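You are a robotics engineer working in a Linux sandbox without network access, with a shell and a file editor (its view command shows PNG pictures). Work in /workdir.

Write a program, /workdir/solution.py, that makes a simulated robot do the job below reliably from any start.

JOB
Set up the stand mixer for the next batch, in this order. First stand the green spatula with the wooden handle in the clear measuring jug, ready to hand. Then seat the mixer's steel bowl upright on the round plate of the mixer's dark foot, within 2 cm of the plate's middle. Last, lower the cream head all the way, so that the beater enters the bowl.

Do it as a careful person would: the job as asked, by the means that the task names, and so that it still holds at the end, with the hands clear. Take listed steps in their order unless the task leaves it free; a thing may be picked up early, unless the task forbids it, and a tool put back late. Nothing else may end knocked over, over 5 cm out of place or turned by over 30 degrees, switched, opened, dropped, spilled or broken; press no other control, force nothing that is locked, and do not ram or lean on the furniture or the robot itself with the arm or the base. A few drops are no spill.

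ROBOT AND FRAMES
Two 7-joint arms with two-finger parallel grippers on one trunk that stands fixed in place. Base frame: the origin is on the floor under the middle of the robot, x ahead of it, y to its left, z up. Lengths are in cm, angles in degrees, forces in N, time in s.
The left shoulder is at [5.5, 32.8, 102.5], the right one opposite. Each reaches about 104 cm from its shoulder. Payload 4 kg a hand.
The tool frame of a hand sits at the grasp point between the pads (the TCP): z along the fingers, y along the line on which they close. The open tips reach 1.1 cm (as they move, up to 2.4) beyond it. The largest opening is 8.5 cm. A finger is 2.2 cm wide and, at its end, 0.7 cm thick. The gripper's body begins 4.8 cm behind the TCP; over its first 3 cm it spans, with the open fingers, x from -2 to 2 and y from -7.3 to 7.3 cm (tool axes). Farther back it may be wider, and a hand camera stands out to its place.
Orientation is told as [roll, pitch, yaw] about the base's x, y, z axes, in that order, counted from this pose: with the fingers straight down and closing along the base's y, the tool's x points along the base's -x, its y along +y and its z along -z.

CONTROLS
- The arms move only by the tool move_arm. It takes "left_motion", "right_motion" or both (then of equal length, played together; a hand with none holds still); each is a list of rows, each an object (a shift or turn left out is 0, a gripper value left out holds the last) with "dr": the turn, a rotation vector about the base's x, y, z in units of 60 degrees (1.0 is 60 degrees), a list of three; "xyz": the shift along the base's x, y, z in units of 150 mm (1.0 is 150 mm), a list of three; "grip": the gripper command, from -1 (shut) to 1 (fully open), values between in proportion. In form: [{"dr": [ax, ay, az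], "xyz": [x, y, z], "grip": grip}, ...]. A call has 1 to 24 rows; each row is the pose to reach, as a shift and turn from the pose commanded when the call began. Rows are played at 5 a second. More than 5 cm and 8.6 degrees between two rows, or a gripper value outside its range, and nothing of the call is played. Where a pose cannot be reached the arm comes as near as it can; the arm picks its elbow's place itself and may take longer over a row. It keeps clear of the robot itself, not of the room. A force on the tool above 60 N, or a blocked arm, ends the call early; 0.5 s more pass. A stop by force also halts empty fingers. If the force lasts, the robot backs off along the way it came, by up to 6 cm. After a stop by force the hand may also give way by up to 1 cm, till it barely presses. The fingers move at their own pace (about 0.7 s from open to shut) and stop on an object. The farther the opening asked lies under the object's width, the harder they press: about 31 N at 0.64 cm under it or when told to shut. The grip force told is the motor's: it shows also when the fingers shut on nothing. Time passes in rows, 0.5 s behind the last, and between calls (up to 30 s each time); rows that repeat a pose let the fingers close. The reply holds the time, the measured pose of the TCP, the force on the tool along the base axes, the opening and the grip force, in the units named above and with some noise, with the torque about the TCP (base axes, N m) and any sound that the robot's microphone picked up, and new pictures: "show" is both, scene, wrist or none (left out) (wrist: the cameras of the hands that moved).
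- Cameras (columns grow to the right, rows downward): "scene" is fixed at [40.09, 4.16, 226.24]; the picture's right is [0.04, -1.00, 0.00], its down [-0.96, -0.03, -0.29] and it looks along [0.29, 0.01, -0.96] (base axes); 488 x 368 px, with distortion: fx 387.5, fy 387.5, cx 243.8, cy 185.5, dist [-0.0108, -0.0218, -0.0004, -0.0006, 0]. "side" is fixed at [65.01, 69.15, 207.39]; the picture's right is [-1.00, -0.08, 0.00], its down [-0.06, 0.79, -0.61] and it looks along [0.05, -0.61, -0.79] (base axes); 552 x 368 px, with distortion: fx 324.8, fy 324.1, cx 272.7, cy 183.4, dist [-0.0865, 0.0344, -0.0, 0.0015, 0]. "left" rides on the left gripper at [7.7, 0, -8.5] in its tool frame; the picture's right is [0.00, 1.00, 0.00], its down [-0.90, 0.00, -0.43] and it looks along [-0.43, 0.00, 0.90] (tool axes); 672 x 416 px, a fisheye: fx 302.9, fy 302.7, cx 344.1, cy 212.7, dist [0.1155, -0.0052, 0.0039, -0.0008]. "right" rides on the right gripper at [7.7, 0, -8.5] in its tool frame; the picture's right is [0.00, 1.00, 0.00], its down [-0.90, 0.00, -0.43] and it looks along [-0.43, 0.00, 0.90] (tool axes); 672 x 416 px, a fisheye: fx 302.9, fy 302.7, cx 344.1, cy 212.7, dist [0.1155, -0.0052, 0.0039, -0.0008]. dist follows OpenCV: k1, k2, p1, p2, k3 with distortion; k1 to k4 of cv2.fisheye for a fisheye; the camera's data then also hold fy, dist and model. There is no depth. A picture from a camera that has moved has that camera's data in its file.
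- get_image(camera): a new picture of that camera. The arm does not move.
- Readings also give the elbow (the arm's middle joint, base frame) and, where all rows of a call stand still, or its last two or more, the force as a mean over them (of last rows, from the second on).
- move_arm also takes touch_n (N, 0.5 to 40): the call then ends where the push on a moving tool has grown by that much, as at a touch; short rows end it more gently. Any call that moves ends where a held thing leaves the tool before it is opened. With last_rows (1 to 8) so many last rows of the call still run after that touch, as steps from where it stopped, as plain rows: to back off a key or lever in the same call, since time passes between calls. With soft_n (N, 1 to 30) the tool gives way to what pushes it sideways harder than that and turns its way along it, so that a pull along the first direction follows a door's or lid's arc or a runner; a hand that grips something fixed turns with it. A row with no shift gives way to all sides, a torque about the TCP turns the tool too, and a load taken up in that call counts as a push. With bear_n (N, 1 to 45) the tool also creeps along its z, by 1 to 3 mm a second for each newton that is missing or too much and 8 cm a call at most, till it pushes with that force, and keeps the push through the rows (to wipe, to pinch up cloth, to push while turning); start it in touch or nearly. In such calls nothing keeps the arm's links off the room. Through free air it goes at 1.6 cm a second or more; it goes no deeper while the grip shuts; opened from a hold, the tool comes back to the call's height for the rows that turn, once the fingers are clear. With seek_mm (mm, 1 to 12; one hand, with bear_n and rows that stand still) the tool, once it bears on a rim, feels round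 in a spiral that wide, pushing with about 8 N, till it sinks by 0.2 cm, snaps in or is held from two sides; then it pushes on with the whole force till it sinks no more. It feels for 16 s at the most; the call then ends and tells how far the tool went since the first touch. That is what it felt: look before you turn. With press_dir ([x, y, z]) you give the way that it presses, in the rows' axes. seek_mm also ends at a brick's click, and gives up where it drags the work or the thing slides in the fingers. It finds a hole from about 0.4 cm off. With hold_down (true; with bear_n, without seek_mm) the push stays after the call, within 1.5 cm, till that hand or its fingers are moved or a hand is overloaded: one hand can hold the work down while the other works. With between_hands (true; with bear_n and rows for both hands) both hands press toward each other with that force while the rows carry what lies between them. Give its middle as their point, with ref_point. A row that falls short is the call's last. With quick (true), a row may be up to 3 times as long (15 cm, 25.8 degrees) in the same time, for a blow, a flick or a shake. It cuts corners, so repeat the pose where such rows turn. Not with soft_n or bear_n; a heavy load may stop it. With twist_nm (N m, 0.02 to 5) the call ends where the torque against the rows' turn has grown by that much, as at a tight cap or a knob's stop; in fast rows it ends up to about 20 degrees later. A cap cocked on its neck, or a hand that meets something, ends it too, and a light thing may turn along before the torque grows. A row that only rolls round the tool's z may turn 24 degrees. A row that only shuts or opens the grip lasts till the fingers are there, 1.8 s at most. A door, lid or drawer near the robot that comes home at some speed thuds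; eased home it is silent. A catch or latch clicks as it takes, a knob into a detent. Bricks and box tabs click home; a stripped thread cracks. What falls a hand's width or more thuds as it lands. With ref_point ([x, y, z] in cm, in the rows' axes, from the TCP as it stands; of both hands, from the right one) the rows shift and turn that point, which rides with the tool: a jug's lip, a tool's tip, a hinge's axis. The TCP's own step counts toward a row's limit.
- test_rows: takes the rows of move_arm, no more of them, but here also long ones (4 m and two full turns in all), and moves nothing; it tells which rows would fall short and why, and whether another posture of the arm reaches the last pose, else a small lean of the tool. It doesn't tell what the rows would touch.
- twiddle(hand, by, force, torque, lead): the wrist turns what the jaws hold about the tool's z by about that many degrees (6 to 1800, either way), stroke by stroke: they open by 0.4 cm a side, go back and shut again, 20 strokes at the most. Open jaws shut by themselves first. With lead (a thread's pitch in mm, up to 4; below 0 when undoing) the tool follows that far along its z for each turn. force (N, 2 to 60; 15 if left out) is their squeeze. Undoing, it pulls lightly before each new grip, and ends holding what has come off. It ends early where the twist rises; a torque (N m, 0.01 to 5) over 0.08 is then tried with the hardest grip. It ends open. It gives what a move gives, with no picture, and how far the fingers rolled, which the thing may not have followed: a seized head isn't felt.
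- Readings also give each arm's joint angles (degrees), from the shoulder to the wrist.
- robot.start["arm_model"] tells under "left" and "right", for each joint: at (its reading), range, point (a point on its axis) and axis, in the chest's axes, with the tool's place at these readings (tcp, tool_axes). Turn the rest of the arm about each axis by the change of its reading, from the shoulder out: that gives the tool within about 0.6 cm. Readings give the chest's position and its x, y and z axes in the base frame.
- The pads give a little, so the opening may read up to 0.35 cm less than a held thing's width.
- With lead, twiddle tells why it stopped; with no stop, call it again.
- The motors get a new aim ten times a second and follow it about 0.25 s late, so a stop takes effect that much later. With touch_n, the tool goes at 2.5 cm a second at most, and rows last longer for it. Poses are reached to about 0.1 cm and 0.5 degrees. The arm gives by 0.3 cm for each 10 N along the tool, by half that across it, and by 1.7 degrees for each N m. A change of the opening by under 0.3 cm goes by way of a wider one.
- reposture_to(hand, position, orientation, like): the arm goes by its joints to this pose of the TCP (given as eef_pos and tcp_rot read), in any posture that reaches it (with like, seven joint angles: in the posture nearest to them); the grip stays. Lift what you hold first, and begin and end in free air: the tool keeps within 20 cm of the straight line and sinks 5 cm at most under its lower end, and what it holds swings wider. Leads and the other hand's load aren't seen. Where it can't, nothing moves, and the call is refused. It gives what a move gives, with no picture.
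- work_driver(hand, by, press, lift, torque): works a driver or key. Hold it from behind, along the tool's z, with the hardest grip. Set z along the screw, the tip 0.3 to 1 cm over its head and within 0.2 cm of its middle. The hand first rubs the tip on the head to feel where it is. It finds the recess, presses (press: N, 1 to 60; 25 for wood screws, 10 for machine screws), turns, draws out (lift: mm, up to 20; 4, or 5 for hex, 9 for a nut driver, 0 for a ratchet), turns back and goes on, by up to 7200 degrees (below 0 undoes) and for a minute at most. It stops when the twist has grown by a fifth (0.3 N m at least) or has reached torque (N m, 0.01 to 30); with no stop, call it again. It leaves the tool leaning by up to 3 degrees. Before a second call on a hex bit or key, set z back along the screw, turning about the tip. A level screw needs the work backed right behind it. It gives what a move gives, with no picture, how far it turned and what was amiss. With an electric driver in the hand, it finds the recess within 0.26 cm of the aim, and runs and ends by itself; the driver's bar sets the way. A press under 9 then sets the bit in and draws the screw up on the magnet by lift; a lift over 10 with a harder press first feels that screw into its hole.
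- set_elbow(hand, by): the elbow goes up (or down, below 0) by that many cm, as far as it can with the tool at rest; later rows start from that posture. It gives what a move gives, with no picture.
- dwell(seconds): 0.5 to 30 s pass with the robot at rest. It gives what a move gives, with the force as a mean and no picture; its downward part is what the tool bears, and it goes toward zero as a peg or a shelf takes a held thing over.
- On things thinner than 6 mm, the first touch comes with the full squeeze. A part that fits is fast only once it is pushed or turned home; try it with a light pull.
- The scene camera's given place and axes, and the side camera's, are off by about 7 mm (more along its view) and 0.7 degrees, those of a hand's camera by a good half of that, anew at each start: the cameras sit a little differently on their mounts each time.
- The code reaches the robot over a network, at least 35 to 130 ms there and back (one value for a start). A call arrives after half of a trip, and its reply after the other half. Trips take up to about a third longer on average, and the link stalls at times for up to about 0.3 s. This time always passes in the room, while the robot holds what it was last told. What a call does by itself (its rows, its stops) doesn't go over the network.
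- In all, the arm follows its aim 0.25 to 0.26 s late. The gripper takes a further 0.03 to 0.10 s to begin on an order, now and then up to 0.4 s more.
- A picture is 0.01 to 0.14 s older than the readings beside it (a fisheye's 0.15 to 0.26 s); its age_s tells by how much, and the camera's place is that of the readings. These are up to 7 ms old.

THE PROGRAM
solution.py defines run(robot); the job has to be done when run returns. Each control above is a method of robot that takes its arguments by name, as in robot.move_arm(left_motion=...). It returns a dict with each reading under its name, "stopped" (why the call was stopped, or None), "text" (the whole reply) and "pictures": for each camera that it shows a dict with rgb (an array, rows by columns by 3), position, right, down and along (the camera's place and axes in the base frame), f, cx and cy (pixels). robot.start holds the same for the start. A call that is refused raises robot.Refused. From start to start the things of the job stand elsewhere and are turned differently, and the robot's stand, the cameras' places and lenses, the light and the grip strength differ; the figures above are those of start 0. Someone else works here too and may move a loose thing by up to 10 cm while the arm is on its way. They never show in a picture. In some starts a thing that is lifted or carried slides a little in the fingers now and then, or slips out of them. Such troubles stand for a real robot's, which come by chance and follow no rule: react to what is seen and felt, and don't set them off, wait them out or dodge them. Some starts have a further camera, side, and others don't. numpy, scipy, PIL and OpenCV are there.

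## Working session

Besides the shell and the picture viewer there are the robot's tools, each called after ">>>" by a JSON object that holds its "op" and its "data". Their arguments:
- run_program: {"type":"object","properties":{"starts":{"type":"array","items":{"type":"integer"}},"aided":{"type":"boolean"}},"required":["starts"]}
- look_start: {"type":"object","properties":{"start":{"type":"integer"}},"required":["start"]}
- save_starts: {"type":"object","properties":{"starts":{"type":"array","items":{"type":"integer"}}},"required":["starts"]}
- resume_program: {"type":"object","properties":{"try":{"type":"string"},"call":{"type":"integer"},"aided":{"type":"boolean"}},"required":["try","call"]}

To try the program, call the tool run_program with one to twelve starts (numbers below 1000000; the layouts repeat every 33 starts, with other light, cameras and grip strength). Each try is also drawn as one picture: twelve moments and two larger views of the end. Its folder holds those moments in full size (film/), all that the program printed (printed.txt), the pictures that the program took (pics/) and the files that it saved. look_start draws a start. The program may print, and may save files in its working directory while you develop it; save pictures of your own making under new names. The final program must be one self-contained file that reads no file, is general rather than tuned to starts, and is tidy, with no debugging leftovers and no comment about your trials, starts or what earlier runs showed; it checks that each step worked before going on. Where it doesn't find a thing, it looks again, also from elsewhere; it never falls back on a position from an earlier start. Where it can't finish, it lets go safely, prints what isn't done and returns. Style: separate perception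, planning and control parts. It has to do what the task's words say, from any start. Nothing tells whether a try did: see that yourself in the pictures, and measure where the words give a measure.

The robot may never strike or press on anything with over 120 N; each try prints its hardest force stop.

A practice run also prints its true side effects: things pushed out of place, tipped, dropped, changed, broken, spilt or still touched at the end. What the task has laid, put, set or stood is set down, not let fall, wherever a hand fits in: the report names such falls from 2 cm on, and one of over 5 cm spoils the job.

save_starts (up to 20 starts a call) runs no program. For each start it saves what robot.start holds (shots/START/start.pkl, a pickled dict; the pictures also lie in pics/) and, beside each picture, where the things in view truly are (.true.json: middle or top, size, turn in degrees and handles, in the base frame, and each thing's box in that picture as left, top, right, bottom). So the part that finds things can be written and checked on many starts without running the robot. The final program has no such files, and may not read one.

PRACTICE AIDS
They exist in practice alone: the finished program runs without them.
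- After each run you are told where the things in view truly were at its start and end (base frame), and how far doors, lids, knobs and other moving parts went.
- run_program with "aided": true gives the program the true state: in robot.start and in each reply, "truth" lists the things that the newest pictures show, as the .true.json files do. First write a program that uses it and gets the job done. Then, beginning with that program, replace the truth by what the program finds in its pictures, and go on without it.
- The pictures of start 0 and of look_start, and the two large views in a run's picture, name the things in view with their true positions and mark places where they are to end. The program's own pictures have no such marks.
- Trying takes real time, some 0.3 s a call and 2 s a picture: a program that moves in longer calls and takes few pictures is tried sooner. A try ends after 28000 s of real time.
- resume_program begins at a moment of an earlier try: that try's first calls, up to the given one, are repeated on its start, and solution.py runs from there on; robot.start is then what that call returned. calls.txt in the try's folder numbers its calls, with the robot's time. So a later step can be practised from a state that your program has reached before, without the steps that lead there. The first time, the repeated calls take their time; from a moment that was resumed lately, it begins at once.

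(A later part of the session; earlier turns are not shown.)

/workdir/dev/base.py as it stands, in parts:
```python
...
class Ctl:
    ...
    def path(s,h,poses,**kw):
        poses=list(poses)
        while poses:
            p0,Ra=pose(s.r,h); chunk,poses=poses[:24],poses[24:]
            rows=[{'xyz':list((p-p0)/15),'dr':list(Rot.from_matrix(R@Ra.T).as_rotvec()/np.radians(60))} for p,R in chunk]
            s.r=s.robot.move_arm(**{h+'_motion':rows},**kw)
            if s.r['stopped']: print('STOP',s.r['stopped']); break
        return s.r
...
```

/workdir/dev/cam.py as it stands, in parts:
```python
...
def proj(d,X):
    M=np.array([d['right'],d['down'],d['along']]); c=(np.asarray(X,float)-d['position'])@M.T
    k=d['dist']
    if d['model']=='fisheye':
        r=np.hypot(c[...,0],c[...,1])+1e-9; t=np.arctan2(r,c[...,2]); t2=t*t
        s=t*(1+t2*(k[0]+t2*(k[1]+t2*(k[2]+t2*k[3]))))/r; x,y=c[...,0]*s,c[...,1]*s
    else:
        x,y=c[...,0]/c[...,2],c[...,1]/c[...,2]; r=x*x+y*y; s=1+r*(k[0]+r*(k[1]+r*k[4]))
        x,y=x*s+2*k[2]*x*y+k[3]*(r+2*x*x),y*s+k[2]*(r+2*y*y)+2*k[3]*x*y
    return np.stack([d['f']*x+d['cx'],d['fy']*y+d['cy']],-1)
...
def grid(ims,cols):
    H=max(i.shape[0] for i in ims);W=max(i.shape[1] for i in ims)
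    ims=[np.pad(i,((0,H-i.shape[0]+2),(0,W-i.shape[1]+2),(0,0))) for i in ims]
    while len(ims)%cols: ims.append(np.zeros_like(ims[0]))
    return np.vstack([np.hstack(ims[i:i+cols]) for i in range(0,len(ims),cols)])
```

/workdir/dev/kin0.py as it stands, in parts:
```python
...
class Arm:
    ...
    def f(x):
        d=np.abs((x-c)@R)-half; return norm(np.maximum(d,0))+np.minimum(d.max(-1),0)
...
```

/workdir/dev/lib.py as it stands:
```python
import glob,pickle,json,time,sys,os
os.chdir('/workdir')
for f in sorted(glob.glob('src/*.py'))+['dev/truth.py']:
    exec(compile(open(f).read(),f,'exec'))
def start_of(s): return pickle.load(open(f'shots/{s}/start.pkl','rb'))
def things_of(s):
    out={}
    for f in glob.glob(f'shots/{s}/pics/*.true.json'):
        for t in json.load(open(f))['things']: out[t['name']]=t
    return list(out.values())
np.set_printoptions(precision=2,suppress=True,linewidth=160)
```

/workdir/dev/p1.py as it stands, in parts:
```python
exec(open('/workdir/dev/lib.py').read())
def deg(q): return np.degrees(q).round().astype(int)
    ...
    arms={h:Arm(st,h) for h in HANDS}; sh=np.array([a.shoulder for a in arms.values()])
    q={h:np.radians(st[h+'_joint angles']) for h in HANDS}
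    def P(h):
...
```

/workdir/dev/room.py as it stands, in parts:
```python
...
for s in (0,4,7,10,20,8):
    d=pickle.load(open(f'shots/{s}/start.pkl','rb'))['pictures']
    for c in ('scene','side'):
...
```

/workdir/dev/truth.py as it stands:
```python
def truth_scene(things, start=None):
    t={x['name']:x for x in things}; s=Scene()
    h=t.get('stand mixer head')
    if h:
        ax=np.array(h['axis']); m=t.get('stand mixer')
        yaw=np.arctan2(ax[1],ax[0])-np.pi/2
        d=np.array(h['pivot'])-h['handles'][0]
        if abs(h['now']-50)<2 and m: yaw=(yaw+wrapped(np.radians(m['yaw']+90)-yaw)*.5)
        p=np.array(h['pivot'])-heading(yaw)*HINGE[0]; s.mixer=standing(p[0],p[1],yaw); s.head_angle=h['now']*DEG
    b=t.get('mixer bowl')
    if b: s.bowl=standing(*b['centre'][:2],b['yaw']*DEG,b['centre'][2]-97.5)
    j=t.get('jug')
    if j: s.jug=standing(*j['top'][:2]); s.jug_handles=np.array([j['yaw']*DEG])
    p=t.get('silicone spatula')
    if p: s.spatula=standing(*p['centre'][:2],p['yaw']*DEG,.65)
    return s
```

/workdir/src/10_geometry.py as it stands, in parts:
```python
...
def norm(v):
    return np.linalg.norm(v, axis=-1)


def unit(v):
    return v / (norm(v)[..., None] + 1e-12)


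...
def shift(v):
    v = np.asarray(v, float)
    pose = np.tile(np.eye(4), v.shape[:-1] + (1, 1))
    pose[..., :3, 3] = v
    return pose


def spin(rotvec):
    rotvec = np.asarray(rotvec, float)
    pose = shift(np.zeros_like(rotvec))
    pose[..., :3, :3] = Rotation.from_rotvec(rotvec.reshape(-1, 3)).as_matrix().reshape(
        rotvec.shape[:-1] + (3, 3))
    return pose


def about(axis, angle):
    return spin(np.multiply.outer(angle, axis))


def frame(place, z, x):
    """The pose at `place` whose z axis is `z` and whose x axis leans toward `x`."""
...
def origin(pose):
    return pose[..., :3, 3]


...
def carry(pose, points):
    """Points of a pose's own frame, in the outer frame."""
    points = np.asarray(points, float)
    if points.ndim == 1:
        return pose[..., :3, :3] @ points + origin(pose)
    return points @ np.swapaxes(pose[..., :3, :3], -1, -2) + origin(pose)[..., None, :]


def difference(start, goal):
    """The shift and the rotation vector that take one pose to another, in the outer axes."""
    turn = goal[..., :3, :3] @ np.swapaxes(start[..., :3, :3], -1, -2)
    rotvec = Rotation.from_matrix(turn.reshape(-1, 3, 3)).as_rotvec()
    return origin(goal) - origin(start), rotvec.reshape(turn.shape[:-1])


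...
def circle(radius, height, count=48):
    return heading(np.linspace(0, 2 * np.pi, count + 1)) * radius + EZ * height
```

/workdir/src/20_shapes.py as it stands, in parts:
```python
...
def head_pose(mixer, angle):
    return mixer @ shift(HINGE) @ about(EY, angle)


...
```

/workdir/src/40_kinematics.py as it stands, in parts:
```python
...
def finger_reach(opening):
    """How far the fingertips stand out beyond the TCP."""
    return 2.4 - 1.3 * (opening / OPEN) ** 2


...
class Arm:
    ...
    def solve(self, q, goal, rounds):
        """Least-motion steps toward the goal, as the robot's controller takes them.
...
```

View /workdir/dev/t.png

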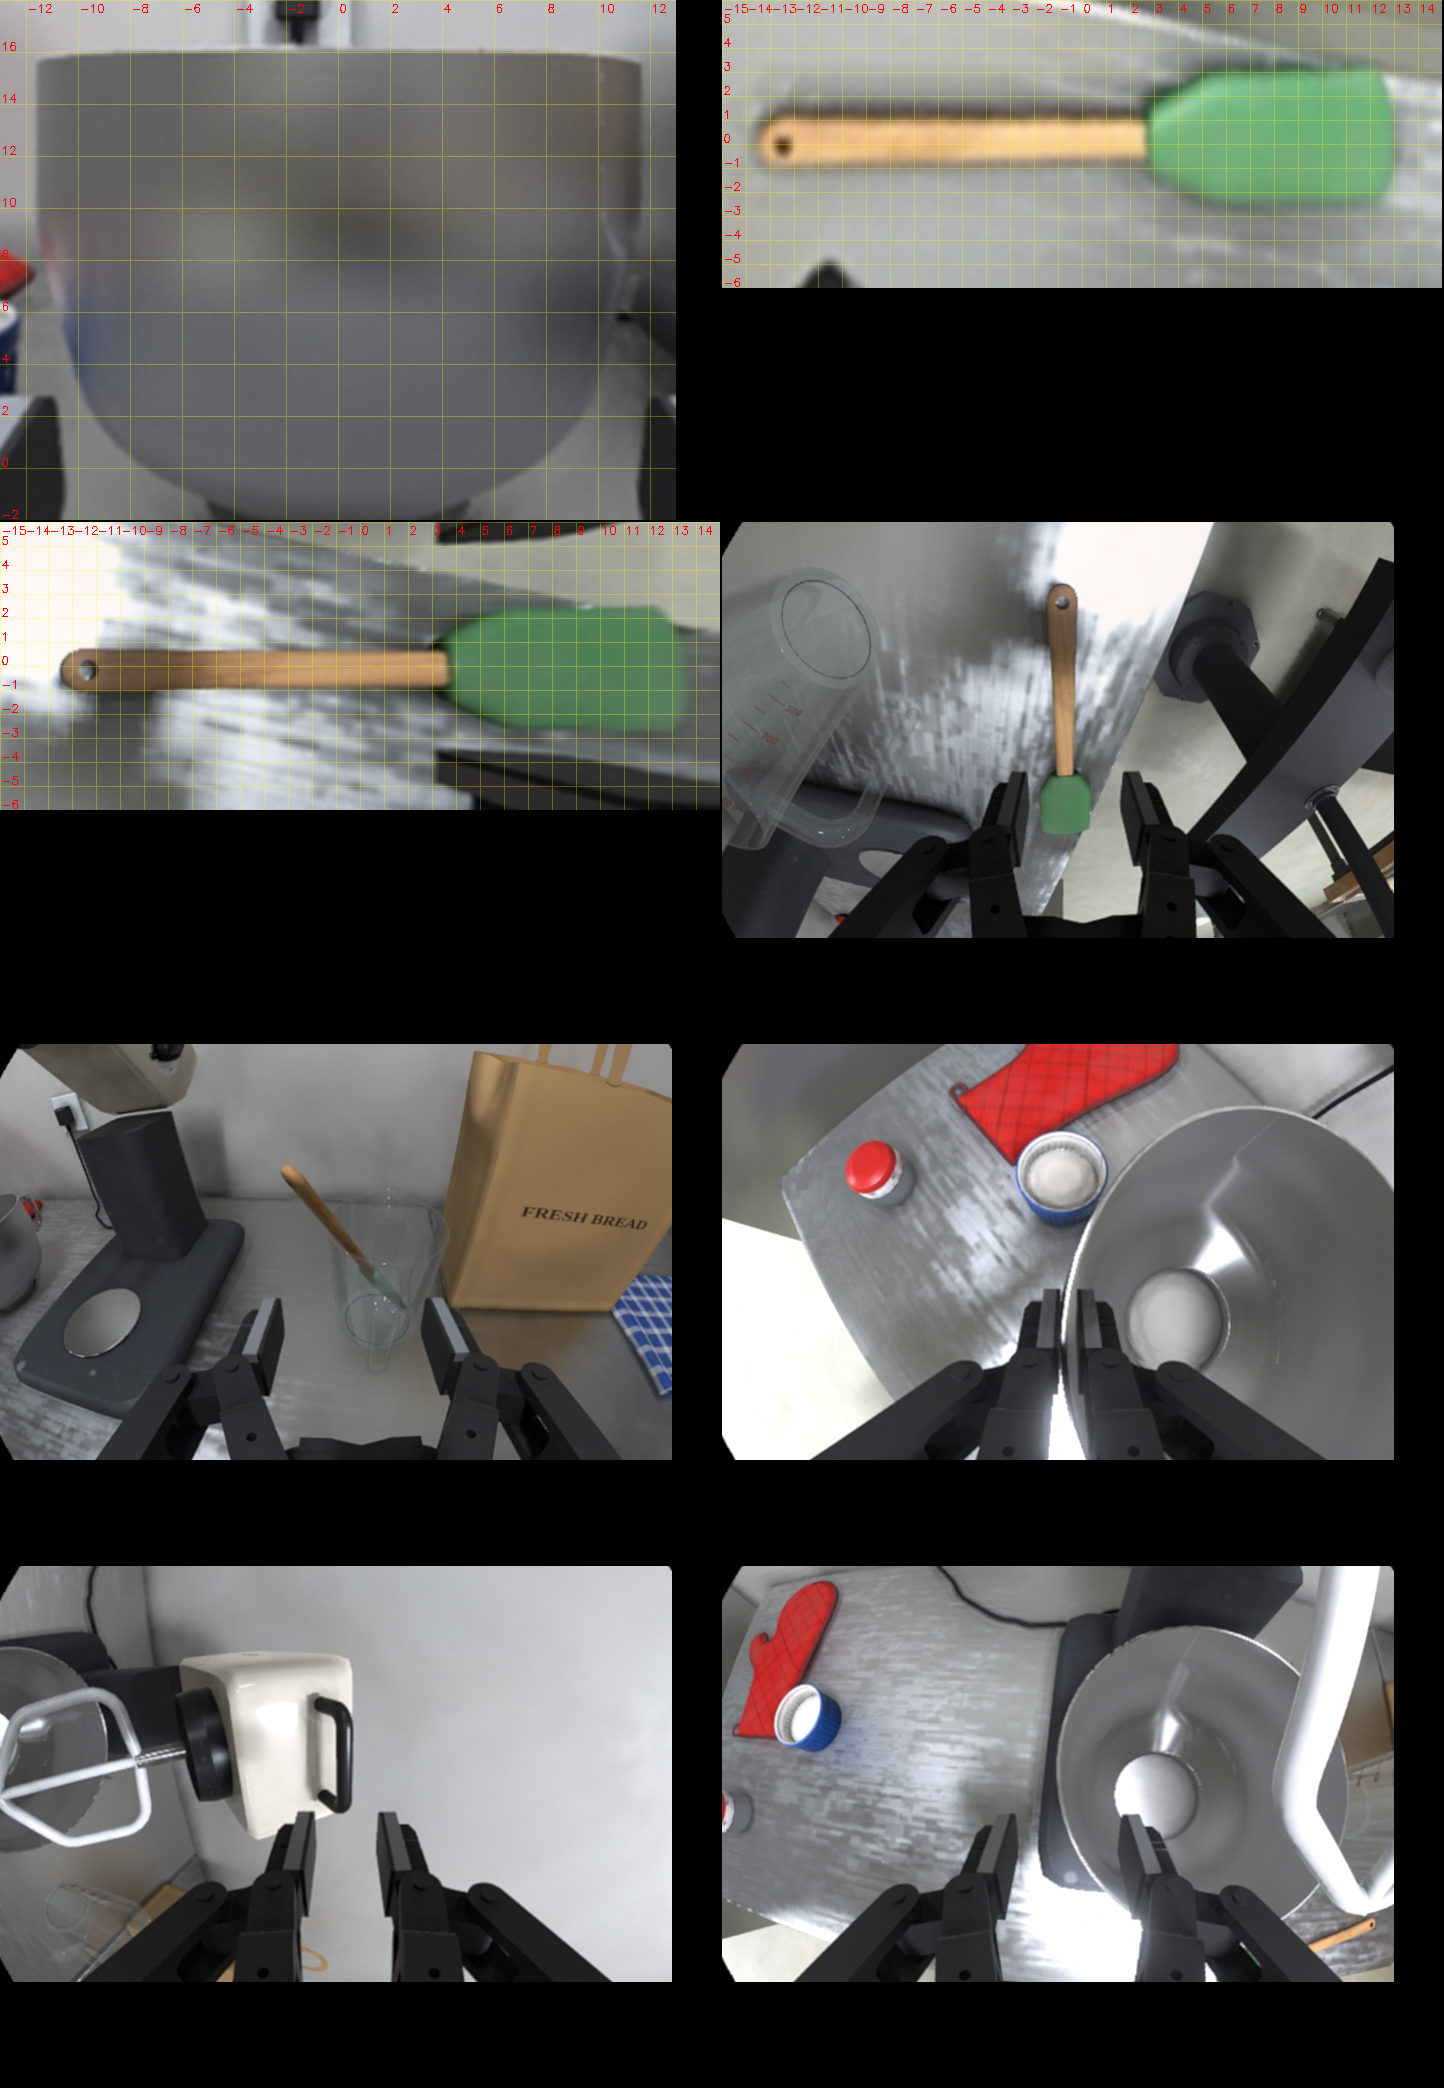

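```bash
cd /workdir && cat > src/30_models.py <<'E'


# ======================================================================================
# Perception: how the things look
# ======================================================================================

class Body:
    """A convex piece of a thing, whose silhouette shows as an edge of the given look."""

    def __init__(self, points, look=None, clear=False):
        self.look, self.clear, self.window = look, clear, None
        self.points = points[ConvexHull(points).vertices]
        sides = np.stack(grid(*[[-1, -0.5, 0, 0.5, 1]] * 3), -1)
        sides = unit(sides[np.abs(sides).max(1) == 1])
        self.planes = np.c_[sides, -(self.points @ sides.T).max(0)]

    def curve(self, eye):
        """The silhouette seen from `eye`, counterclockwise."""
        towards = unit(self.points - eye)
        ahead = towards.mean(0)
        seen = towards @ frame(eye, ahead, np.roll(ahead, 1) * [1, -1, 1] + 0.01)[:3, :3]
        if seen[:, 2].min() < 0.05:
            return self.points[:0]
        order = ConvexHull(seen[:, :2] / seen[:, 2:]).vertices[::-1]
        return self.points[np.r_[order, order[0]]]

    def blocks(self, eye, points):
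        """Whether the piece stands between the eye and each of the points."""
        at_eye = self.planes[:, :3] @ eye + self.planes[:, 3] + 0.45
        at_point = points @ self.planes[:, :3].T + self.planes[:, 3] + 0.45
        crossing = at_eye / (at_eye - at_point + 1e-9)
        enters = np.where(at_eye > 0, np.where(at_point < 0, crossing, 2), 0).max(1)
        leaves = np.where((at_eye <= 0) & (at_point > 0), crossing, 1).min(1)
        return enters < leaves


@dataclass
class Ring:
    """A level circle on a thing; with `window`, it shows only through that other ring."""
    radius: float
    height: float
    look: str
    window: "Ring" = None
    clear = True

    def curve(self, eye):
        return circle(self.radius, self.height)

    def lets_see(self, eye, points):
        part = (self.height - points[:, 2:]) / (eye[2] - points[:, 2:])
        return (eye[2] > self.height) & (norm((points + (eye - points) * part)[:, :2]) < self.radius - 0.3)


def rounded(corners, radius):
    """Points on a solid that is grown by `radius` from the given corners."""
    sides = np.stack(grid(*[[-1, 0, 1]] * 3), -1)
    return (np.array(corners, float)[:, None] + radius * unit(sides[sides.any(1)])).reshape(-1, 3)


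def prism(profile, half_width):
    """The corners of a solid with this (x, z) profile."""
    return [(x, y, z) for x, z in profile for y in (-half_width, half_width)]


def slab(outline, half_thickness):
    """The corners of a flat piece with this (x, half width) outline."""
    return np.array([(x, side * y, z) for x, y in outline for side in (-1, 1)
                     for z in (-half_thickness, half_thickness)])


def revolved(profile, count=32):
    return np.vstack([circle(radius, height, count) for radius, height in profile])


def mixer_base():
    corners = [(x, y, 0) for x in (-7.9, 19.2) for y in (-8.4, 8.4)]
    foot = np.vstack([revolved([(2.6, 0.2), (3.2, 1.0), (3.2, 2.4), (2.8, 3.3), (1.8, 3.7)], 16) + corner
                      for corner in corners])
    column = rounded(prism([(12.5, 2), (21, 2), (21, 21.6), (12.5, 21.6)], 4.7), 1.0)
    return [Body(foot, "dark"), Body(column, "dark"), Ring(PLATE_RADIUS, PLATE_TOP, "bright")]


def mixer_head(pose=np.eye(4)):
    shell_ = rounded(prism([(1.5, 1), (-26.5, 1), (-26.5, 6.0), (-21.2, 10.3), (1.5, 10.3)], 5.2), 1.0)
    hub = revolved([(4.3, -2.2), (4.3, -0.1)], 24) - EX * 20.4
    bar = rounded([BAR - EY * BAR_HALF, BAR + EY * BAR_HALF], 0.55)
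    return [Body(carry(pose, shell_), "cream"), Body(carry(pose, hub), "dark"), Body(carry(pose, bar), "dark")]


RIM = Ring(BOWL_RADIUS, BOWL_HEIGHT, "line")
MODELS = {
    "mixer": mixer_base() + mixer_head(head_pose(np.eye(4), HEAD_RAISED)),
    "base": mixer_base(),
    "head": mixer_head(),
    "bowl": [RIM, Ring(4.0, 0.9, "line", RIM),
             Body(revolved([(4.5, 0), (7.0, 2.0), (8.5, 4.2), (9.4, 7.0), (9.8, 10), (BOWL_RADIUS, BOWL_HEIGHT)]),
                  "step")],
    "jug": [Ring(JUG_RING, JUG_FLOOR, "thread"), Ring(JUG_RADIUS, JUG_HEIGHT, "faint"),
            Body(revolved([(4.6, 0.1), (JUG_RADIUS, JUG_HEIGHT)]), "faint", clear=True)],
    "spatula": [Body(slab([(3.3, 1.1), (4.6, 2.0), (6.4, 2.6), (12.5, 2.7), (13.3, 1.6)], 0.3), "green", True),
                Body(slab([(-13.3, 0.3), (-12.9, 0.7), (-12, 0.9), (3.3, 0.7)], 0.45), "brown", True)],
    "bag": [Body(np.array(prism([(-6.8, 0), (6.8, 0), (6.8, 29.6), (-6.8, 29.6)], 12.8)), "brown")],
}


def finger_pieces(opening):
    """Convex pieces, in the tool frame, that cover the fingers as the hand's camera sees them."""
    half, tip = opening / 2, finger_reach(opening)
    pad = [(half, tip), (half + 0.8, tip), (half + 1.5, tip - 3), (half, tip - 4.5)]
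    links = [(half, tip - 4), (half + 3, tip - 4), (half / 2 + 5.4, -7), (half / 2 + 5, -9.5), (0.6, -9.5)]
    pieces = [np.array([(x * depth, side * y, z) for y, z in outline for x in (-1, 1)])
              for outline, depth in ((pad, 1.1), (links, 1.9)) for side in (-1, 1)]
    return pieces + [np.array([(x, y, z) for x in (-2, 2) for y in (-4, 4) for z in (-6.4, -9)])]
E
cat > src/32_view.py <<'E'


# ======================================================================================
# Perception: pictures
# ======================================================================================

def sample(image, pixels):
    """The image's values at a two-dimensional array of pixel places."""
    pixels = pixels.astype(np.float32)
    return cv2.remap(image, pixels[..., 0], pixels[..., 1], cv2.INTER_LINEAR, borderMode=cv2.BORDER_REPLICATE)


class View:
    """One picture, with its camera's data and a mask of the pixels that the robot doesn't hide."""

    def __init__(self, camera, picture, arm_balls, opening=None):
        self.camera, self.picture = camera, picture
        self.nominal = frame(np.array(picture["position"]), np.array(picture["along"]), np.array(picture["right"]))
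        rgb = np.asarray(picture["rgb"], np.float32)
        red, green, blue = np.moveaxis(np.log(cv2.GaussianBlur(rgb, (0, 0), 0.9) + 12), -1, 0)
        over_red, over_blue = green - red, green - blue
        over_red, over_blue = over_red - np.median(over_red), over_blue - np.median(over_blue)
        self.light = np.log(cv2.GaussianBlur(rgb.mean(-1), (0, 0), 0.6) + 12)
        self.green = np.clip(np.minimum(over_red, over_blue), 0, 0.35)
        self.brown = np.clip(np.minimum(-1.5 * over_red, over_blue), 0, 0.4)
        self.yellow = np.clip(over_blue - over_red / 2, -0.2, 0.3)
        self.colourful = np.maximum(np.abs(over_red), np.abs(over_blue))
        self.free = self.unhidden(arm_balls, opening)

    def project(self, local):
        """Pixels for points in the camera's frame."""
        data = self.picture
        k, (x, y, z) = data["dist"], np.moveaxis(local, -1, 0)
        if data["model"] == "fisheye":
            r = np.hypot(x, y) + 1e-9
            t = np.minimum(np.arctan2(r, z), 1.5)
            scale = t * np.polyval([k[3], k[2], k[1], k[0], 1], t * t) / r
            x, y = x * scale, y * scale
        else:
            x, y = x / np.maximum(z, 1), y / np.maximum(z, 1)
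            r2 = np.minimum(x * x + y * y, 1.6)
            scale = np.polyval([k[4], k[1], k[0], 1], r2)
            x, y = (x * scale + 2 * k[2] * x * y + k[3] * (r2 + 2 * x * x),
                    y * scale + 2 * k[3] * x * y + k[2] * (r2 + 2 * y * y))
        return np.stack([data["f"] * x + data["cx"], data["fy"] * y + data["cy"]], -1)

    def unhidden(self, arm_balls, opening):
        hidden = np.zeros(self.light.shape, np.uint8)
        pieces = [carry(inv(self.nominal), rounded([ball[:3]], ball[3])) for ball in arm_balls]
        pieces = [piece for piece in pieces if piece[:, 2].min() > 1]
        if opening is not None:
            to_camera = inv(shift(LENS) @ about(EY, -LENS_TILT) @ about(EZ, np.pi / 2))
            pieces += [carry(to_camera, np.vstack([piece, (piece + np.roll(piece, 2, 0)) / 2]))
                       for piece in finger_pieces(opening)]
        for piece in pieces:
            cv2.fillConvexPoly(hidden, cv2.convexHull(self.project(piece).clip(-3000, 3000).astype(np.int32)), 1)
        hidden = cv2.dilate(hidden, np.ones((3, 3) if opening is None else (17, 17), np.uint8))
        if opening is not None:
            column, row = np.meshgrid(*map(np.arange, hidden.shape[::-1]))
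            hidden[np.hypot(column - self.picture["cx"], row - self.picture["cy"]) > 1.2 * self.picture["f"]] = 1
        return np.pad(1.0 - hidden[2:-2, 2:-2], 2).astype(np.float32)

    @cached_property
    def dark(self):
        """From -1 to 1: how much each pixel looks like the mixer's dark parts."""
        return np.clip((np.median(self.light[self.free > 0]) - 0.42 - self.light) / 0.2, -1, 1)

    def strength(self, look, pixels):
        """How much each step along each row of pixels, from inside to outside, looks like that edge."""
        def rise(image):
            profile = sample(image, pixels)
            return np.roll(profile, -1, 1) - np.roll(profile, 1, 1)

        def crest():
            profile = sample(self.light, pixels)
            return 2 * profile - np.roll(profile, -2, 1) - np.roll(profile, 2, 1)
        contrast = {
            "dark": lambda: rise(self.light) / 0.15,
            "bright": lambda: -rise(self.light) / 0.15,
            "step": lambda: np.abs(rise(self.light)) / 0.08,
            "cream": lambda: np.hypot(rise(self.light), 3 * rise(self.yellow)) / 0.12,
            "green": lambda: -rise(self.green) / 0.08,
            "brown": lambda: -rise(self.brown) / 0.08,
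            "line": lambda: np.hypot(rise(self.light), crest()) / 0.1,
            "thread": lambda: np.abs(crest()) / 0.08,
            "faint": lambda: np.hypot(rise(self.light), 0.7 * crest()) / 0.04,
        }[look]()
        return np.maximum(contrast, 0)


@dataclass
class Edges:
    """Points of a thing's outline in one view, and the edges found across the outline there."""
    camera: str
    slopes: np.ndarray      # pixels that a point goes outward, by the thing's pose and the camera's
    offsets: np.ndarray     # pixels from each point to its edge
    weights: np.ndarray
    scale: np.ndarray       # pixels in a centimetre
    support: np.ndarray     # how much more of an edge there is at each point than beside it
    part: np.ndarray


def outline(view, eye, pose, model, blockers):
    """The thing's visible outline: points and directions in its own frame, and their pieces' numbers."""
    local_eye, found = carry(inv(pose), origin(eye)), []
    spacing = max(0.4, 3 * norm(local_eye) / view.picture["f"])
    for number, piece in enumerate(model):
        curve = piece.curve(local_eye)
        if len(curve) < 2:
            continue
        run = np.r_[0, np.cumsum(norm(np.diff(curve, axis=0)))]
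        at = np.arange(spacing / 2, run[-1], spacing)
        index = np.searchsorted(run, at) - 1
        along = unit(curve[index + 1] - curve[index])
        points = curve[index] + along * (at - run[index])[:, None]
        seen = np.ones(len(points), bool)
        if piece.window:
            seen = piece.window.lets_see(local_eye, points)
        others = [] if piece.window else [(pose, other) for other in model if other is not piece]
        for place, other in others + blockers:
            if not other.clear:
                seen &= ~other.blocks(carry(inv(place), origin(eye)), carry(inv(place) @ pose, points))
        found.append(np.c_[points, along, np.full(len(points), number)][seen])
    found = np.vstack(found + [np.empty((0, 7))])
    return found[:, :3], found[:, 3:6], found[:, 6].astype(int)


def find_edges(view, eye, pose, model, blockers, reach):
    """Look for the thing's edges within about `reach` cm of where this pose puts them."""
    points, along, part = outline(view, eye, pose, model, blockers)
    relative = inv(eye) @ pose
    local = carry(relative, points)
    pixels = view.project(local)
    seen = (sample(view.free, pixels[None])[0] > 0.5) & (local[:, 2] > 2) if len(points) else np.zeros(0, bool)
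    if seen.sum() < 6:
        return None
    points, along, part, local, pixels = (values[seen] for values in (points, along, part, local, pixels))
    jacobian = np.stack([view.project(local + 0.01 * axis) - pixels for axis in np.eye(3)], -1) / 0.01
    tangent = unit((jacobian @ (along @ relative[:3, :3].T)[..., None])[..., 0])
    normal = tangent[:, ::-1] * [-1, 1]
    outward = (normal[:, None] @ jacobian)[:, 0]
    own = outward @ relative[:3, :3]
    slopes = np.c_[own, np.cross(points, own), -outward, -np.cross(local, outward)]

    scale = view.picture["f"] / norm(local)
    width = np.maximum(reach * scale, 1.5)
    steps = np.arange(-int(2 * width.max()) - 9, int(2 * width.max()) + 10)
    rows = pixels[:, None] + steps[:, None] * normal[:, None]
    strength = np.zeros(rows.shape[:2])
    for number in np.unique(part):
        here = part == number
        strength[here] = np.mean([view.strength(model[number].look, rows[here] + aside * tangent[here, None])
                                  for aside in (-1, 0, 1)], 0)
    strength[:, :2] = strength[:, -2:] = 0
    strength *= sample(view.free, rows)
    before, after = np.roll(strength, 1, 1), np.roll(strength, -1, 1)
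    peaks = np.where((strength >= before) & (strength > after), strength ** 2 / (1 + strength ** 2), 0)
    best = (peaks * np.exp(-0.5 * (steps / width[:, None]) ** 2)).argmax(1)
    at = np.arange(len(best)), best
    offsets = steps[best] + 0.5 * (after - before)[at] / (2 * strength - before - after + 1e-6)[at]

    near = np.maximum(1.3, 0.15 * scale)[:, None]
    on, *beside = ((peaks * np.exp(-0.5 * ((steps - centre * near) / near) ** 2)).max(1) for centre in (0, -4, 4))
    return Edges(view.camera, slopes, offsets.clip(steps[0], steps[-1]), peaks[at], scale,
                 on - np.mean(beside, 0), part)


# ======================================================================================
# Perception: what is believed
# ======================================================================================

CAMERAS = ("scene", "side") + HANDS
SLOTS = {name: slice(6 * i, 6 * i + 6) for i, name in enumerate(CAMERAS + tuple(MODELS))}
LOOSE = np.array([4, 4, 0.1, 0.2 * DEG, 0.2 * DEG, 15 * DEG])
NUDGED = np.array([0.15, 0.15, 0, 0, 0, 0.2 * DEG])


@dataclass
class Belief:
    """The poses of the things and the errors of the cameras' mounts, with their joint covariance."""
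    poses: dict
    covariance: np.ndarray

    @classmethod
    def initial(cls):
        fixed, riding = [0.6, 0.6, 1.2] + [0.6 * DEG] * 3, [0.3, 0.3, 0.5] + [0.35 * DEG] * 3
        spreads = np.concatenate([fixed, fixed, riding, riding] + [LOOSE] * len(MODELS))
        return cls({camera: np.eye(4) for camera in CAMERAS}, np.diag(spreads ** 2))

    def eye(self, view):
        return view.nominal @ self.poses[view.camera]

    def placing(self, name, pose, spread=LOOSE, pivot=None):
        """The belief with this thing put anew, loose by `spread` in its own frame or the pivot's."""
        lever = np.eye(4) if pivot is None else inv(pose) @ pivot
        turn = lever[:3, :3]
        mapping = np.block([[turn, np.cross(origin(lever), turn.T).T], [np.zeros((3, 3)), turn]])
        covariance, slot = self.covariance.copy(), SLOTS[name]
        covariance[slot], covariance[:, slot] = 0, 0
        covariance[slot, slot] = mapping @ np.diag(np.square(spread)) @ mapping.T
        return Belief({**self.poses, name: pose}, covariance)

    def loosened(self, name, spread):
        covariance = self.covariance.copy()
        covariance[SLOTS[name], SLOTS[name]] += np.diag(np.square(spread))
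        return Belief(self.poses, covariance)

    def without(self, name):
        return Belief({key: pose for key, pose in self.poses.items() if key != name}, self.covariance)

    def doubt(self, name):
        """The spread of a thing's place in cm."""
        return np.sqrt(np.trace(self.covariance[SLOTS[name], SLOTS[name]][:2, :2]))

    def blockers(self, name):
        return [(pose, piece) for other, pose in self.poses.items() if other != name
                for piece in MODELS.get(other, ()) if not piece.clear]

    def edges(self, name, views, reach):
        found = [find_edges(view, self.eye(view), self.poses[name], MODELS[name], self.blockers(name), reach)
                 for view in views]
        return [edges for edges in found if edges]

    def fitted(self, name, views, reaches=(1.6, 1.0, 0.6, 0.3, 0.2)):
        """The belief after drawing the thing's outline onto the edges of the views."""
        prior, state, now = inv(self.covariance), np.zeros(len(self.covariance)), self
        for reach in reaches:
            rows, offsets, weights, scales = [np.empty((0, len(state)))], [[]], [[]], [[]]
            for edges in now.edges(name, views, reach):
                row = np.zeros((len(edges.slopes), len(state)))
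                row[:, SLOTS[name]], row[:, SLOTS[edges.camera]] = edges.slopes[:, :6], edges.slopes[:, 6:]
                error = np.hypot(0.6, (0.05 + 0.25 * reach) * edges.scale)
                rows.append(row)
                offsets.append(edges.offsets)
                weights.append(edges.weights * min(1, 40 / len(row)) / error ** 2)
                scales.append(np.maximum(0.5 * reach * edges.scale, 1))
            rows, offsets, weights, scales = map(np.concatenate, (rows, offsets, weights, scales))
            step = np.zeros_like(state)
            for widening in (3, 1.5, 1):
                robust = weights / (1 + ((offsets - rows @ step) / (scales * widening)) ** 2)
                information = prior + rows.T @ (rows * robust[:, None])
                step = np.linalg.solve(information, rows.T @ (robust * offsets) - prior @ state)
            state = state + step
            now = Belief({key: pose @ shift(state[SLOTS[key]][:3]) @ spin(state[SLOTS[key]][3:])
                          for key, pose in self.poses.items()}, inv(information))
        return now
E
cat > dev/vis.py <<'E'
sys.path.insert(0,'dev')
from cam import load as loadpic, grid as tiles
def start_views(s,cams=('scene','side')):
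    st=start_of(s); arms={h:Arm(st,h) for h in HANDS}
    balls={h:arms[h].balls(np.radians(st[h+'_joint angles']),OPEN) for h in HANDS}
    return st,[View(c,st['pictures'][c],np.vstack([b for h,b in balls.items() if h!=c]),OPEN if c in HANDS else None) for c in cams]
def draw(view,belief,names=None,scale=1.,text='',mask=True):
    im=np.asarray(view.picture['rgb'])[:,:,::-1].copy()
    im=cv2.resize(im,None,fx=scale,fy=scale,interpolation=cv2.INTER_CUBIC)
    if mask:
        cs,_=cv2.findContours(cv2.resize((view.free<.5).astype(np.uint8),im.shape[1::-1],interpolation=0),cv2.RETR_LIST,cv2.CHAIN_APPROX_SIMPLE); cv2.drawContours(im,cs,-1,(255,128,0),1)
    for n in names or [k for k in belief.poses if k in MODELS]:
        eye=belief.eye(view); p,_,part=outline(view,eye,belief.poses[n],MODELS[n],belief.blockers(n))
        if not len(p): continue
        px=(view.project(carry(inv(eye)@belief.poses[n],p))+.5)*scale-.5
        for x,y in px.clip(-99,9999): cv2.circle(im,(int(round(x)),int(round(y))),1 if scale>1.3 else 0,{'jug':(255,0,255),'bowl':(0,255,255)}.get(n,(0,0,255)),-1)
    cv2.putText(im,text,(4,16),0,.5,(0,0,255),2)
    return im
E
cat > dev/v1.py <<'E'
exec(open('/workdir/dev/lib.py').read()); exec(open('dev/vis.py').read())
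sc=truth_scene(things_of(0))
files=['003_start0/pics/011_left','003_start0/pics/025_left','003_start0/pics/035_left','003_start0/pics/046_left','003_start0/pics/018_left','003_start0/pics/042_left','003_start0/pics/053_right','003_start0/pics/014_left']
views=[View(f.split('_')[-1],loadpic('runs/'+f+'.png'),[],OPEN) for f in files]
b=Belief.initial()
for n in ('mixer','bowl','spatula','jug'): b=b.placing(n,getattr(sc,n))
for n in ('mixer','bowl','spatula','jug'):
    t=time.time(); b=b.fitted(n,views); print(n,time.time()-t,[np.round(e.support.mean(),2) for e in b.edges(n,views,.2)])
for n in ('mixer','bowl','spatula','jug'): print(n,difference(getattr(sc,n),b.poses[n]),b.doubt(n))
for c in HANDS: print(c,difference(np.eye(4),b.poses[c]))
ims=[draw(v,b,scale=1.4) for v in views[:6]]
cv2.imwrite('dev/t.png',tiles(ims,2))
E
python dev/v1.py
```

```text
mixer 1.2540955543518066 [np.float64(0.19), np.float64(0.36), np.float64(0.25), np.float64(0.13), np.float64(0.35), np.float64(0.14), np.float64(0.37), np.float64(0.3)]
bowl 0.49584436416625977 [np.float64(0.46), np.float64(0.57), np.float64(0.76), np.float64(0.62), np.float64(0.47), np.float64(0.55), np.float64(0.49)]
spatula 0.26434874534606934 [np.float64(0.62), np.float64(0.76), np.float64(0.63)]
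jug 0.3108863830566406 [np.float64(0.31), np.float64(0.31), np.float64(0.31), np.float64(0.32), np.float64(0.39), np.float64(0.28)]
mixer (array([-0.14, -0.09,  0.03]), array([-0., -0., -0.])) 0.08654555232299675
bowl (array([-1.83, -0.21,  0.01]), array([-0.  ,  0.  , -0.03])) 0.06716849917798348
spatula (array([-0.26,  0.03,  0.01]), array([-0.  , -0.  ,  0.02])) 0.1209722558522418
jug (array([ 0.49, -0.26, -0.01]), array([-0.  , -0.  ,  0.01])) 0.10574750645525641
left (array([0.08, 0.01, 0.3 ]), array([-0.01,  0.  , -0.  ]))
right (array([ 0.54, -0.29, -0.06]), array([-0.  ,  0.  , -0.01]))
```

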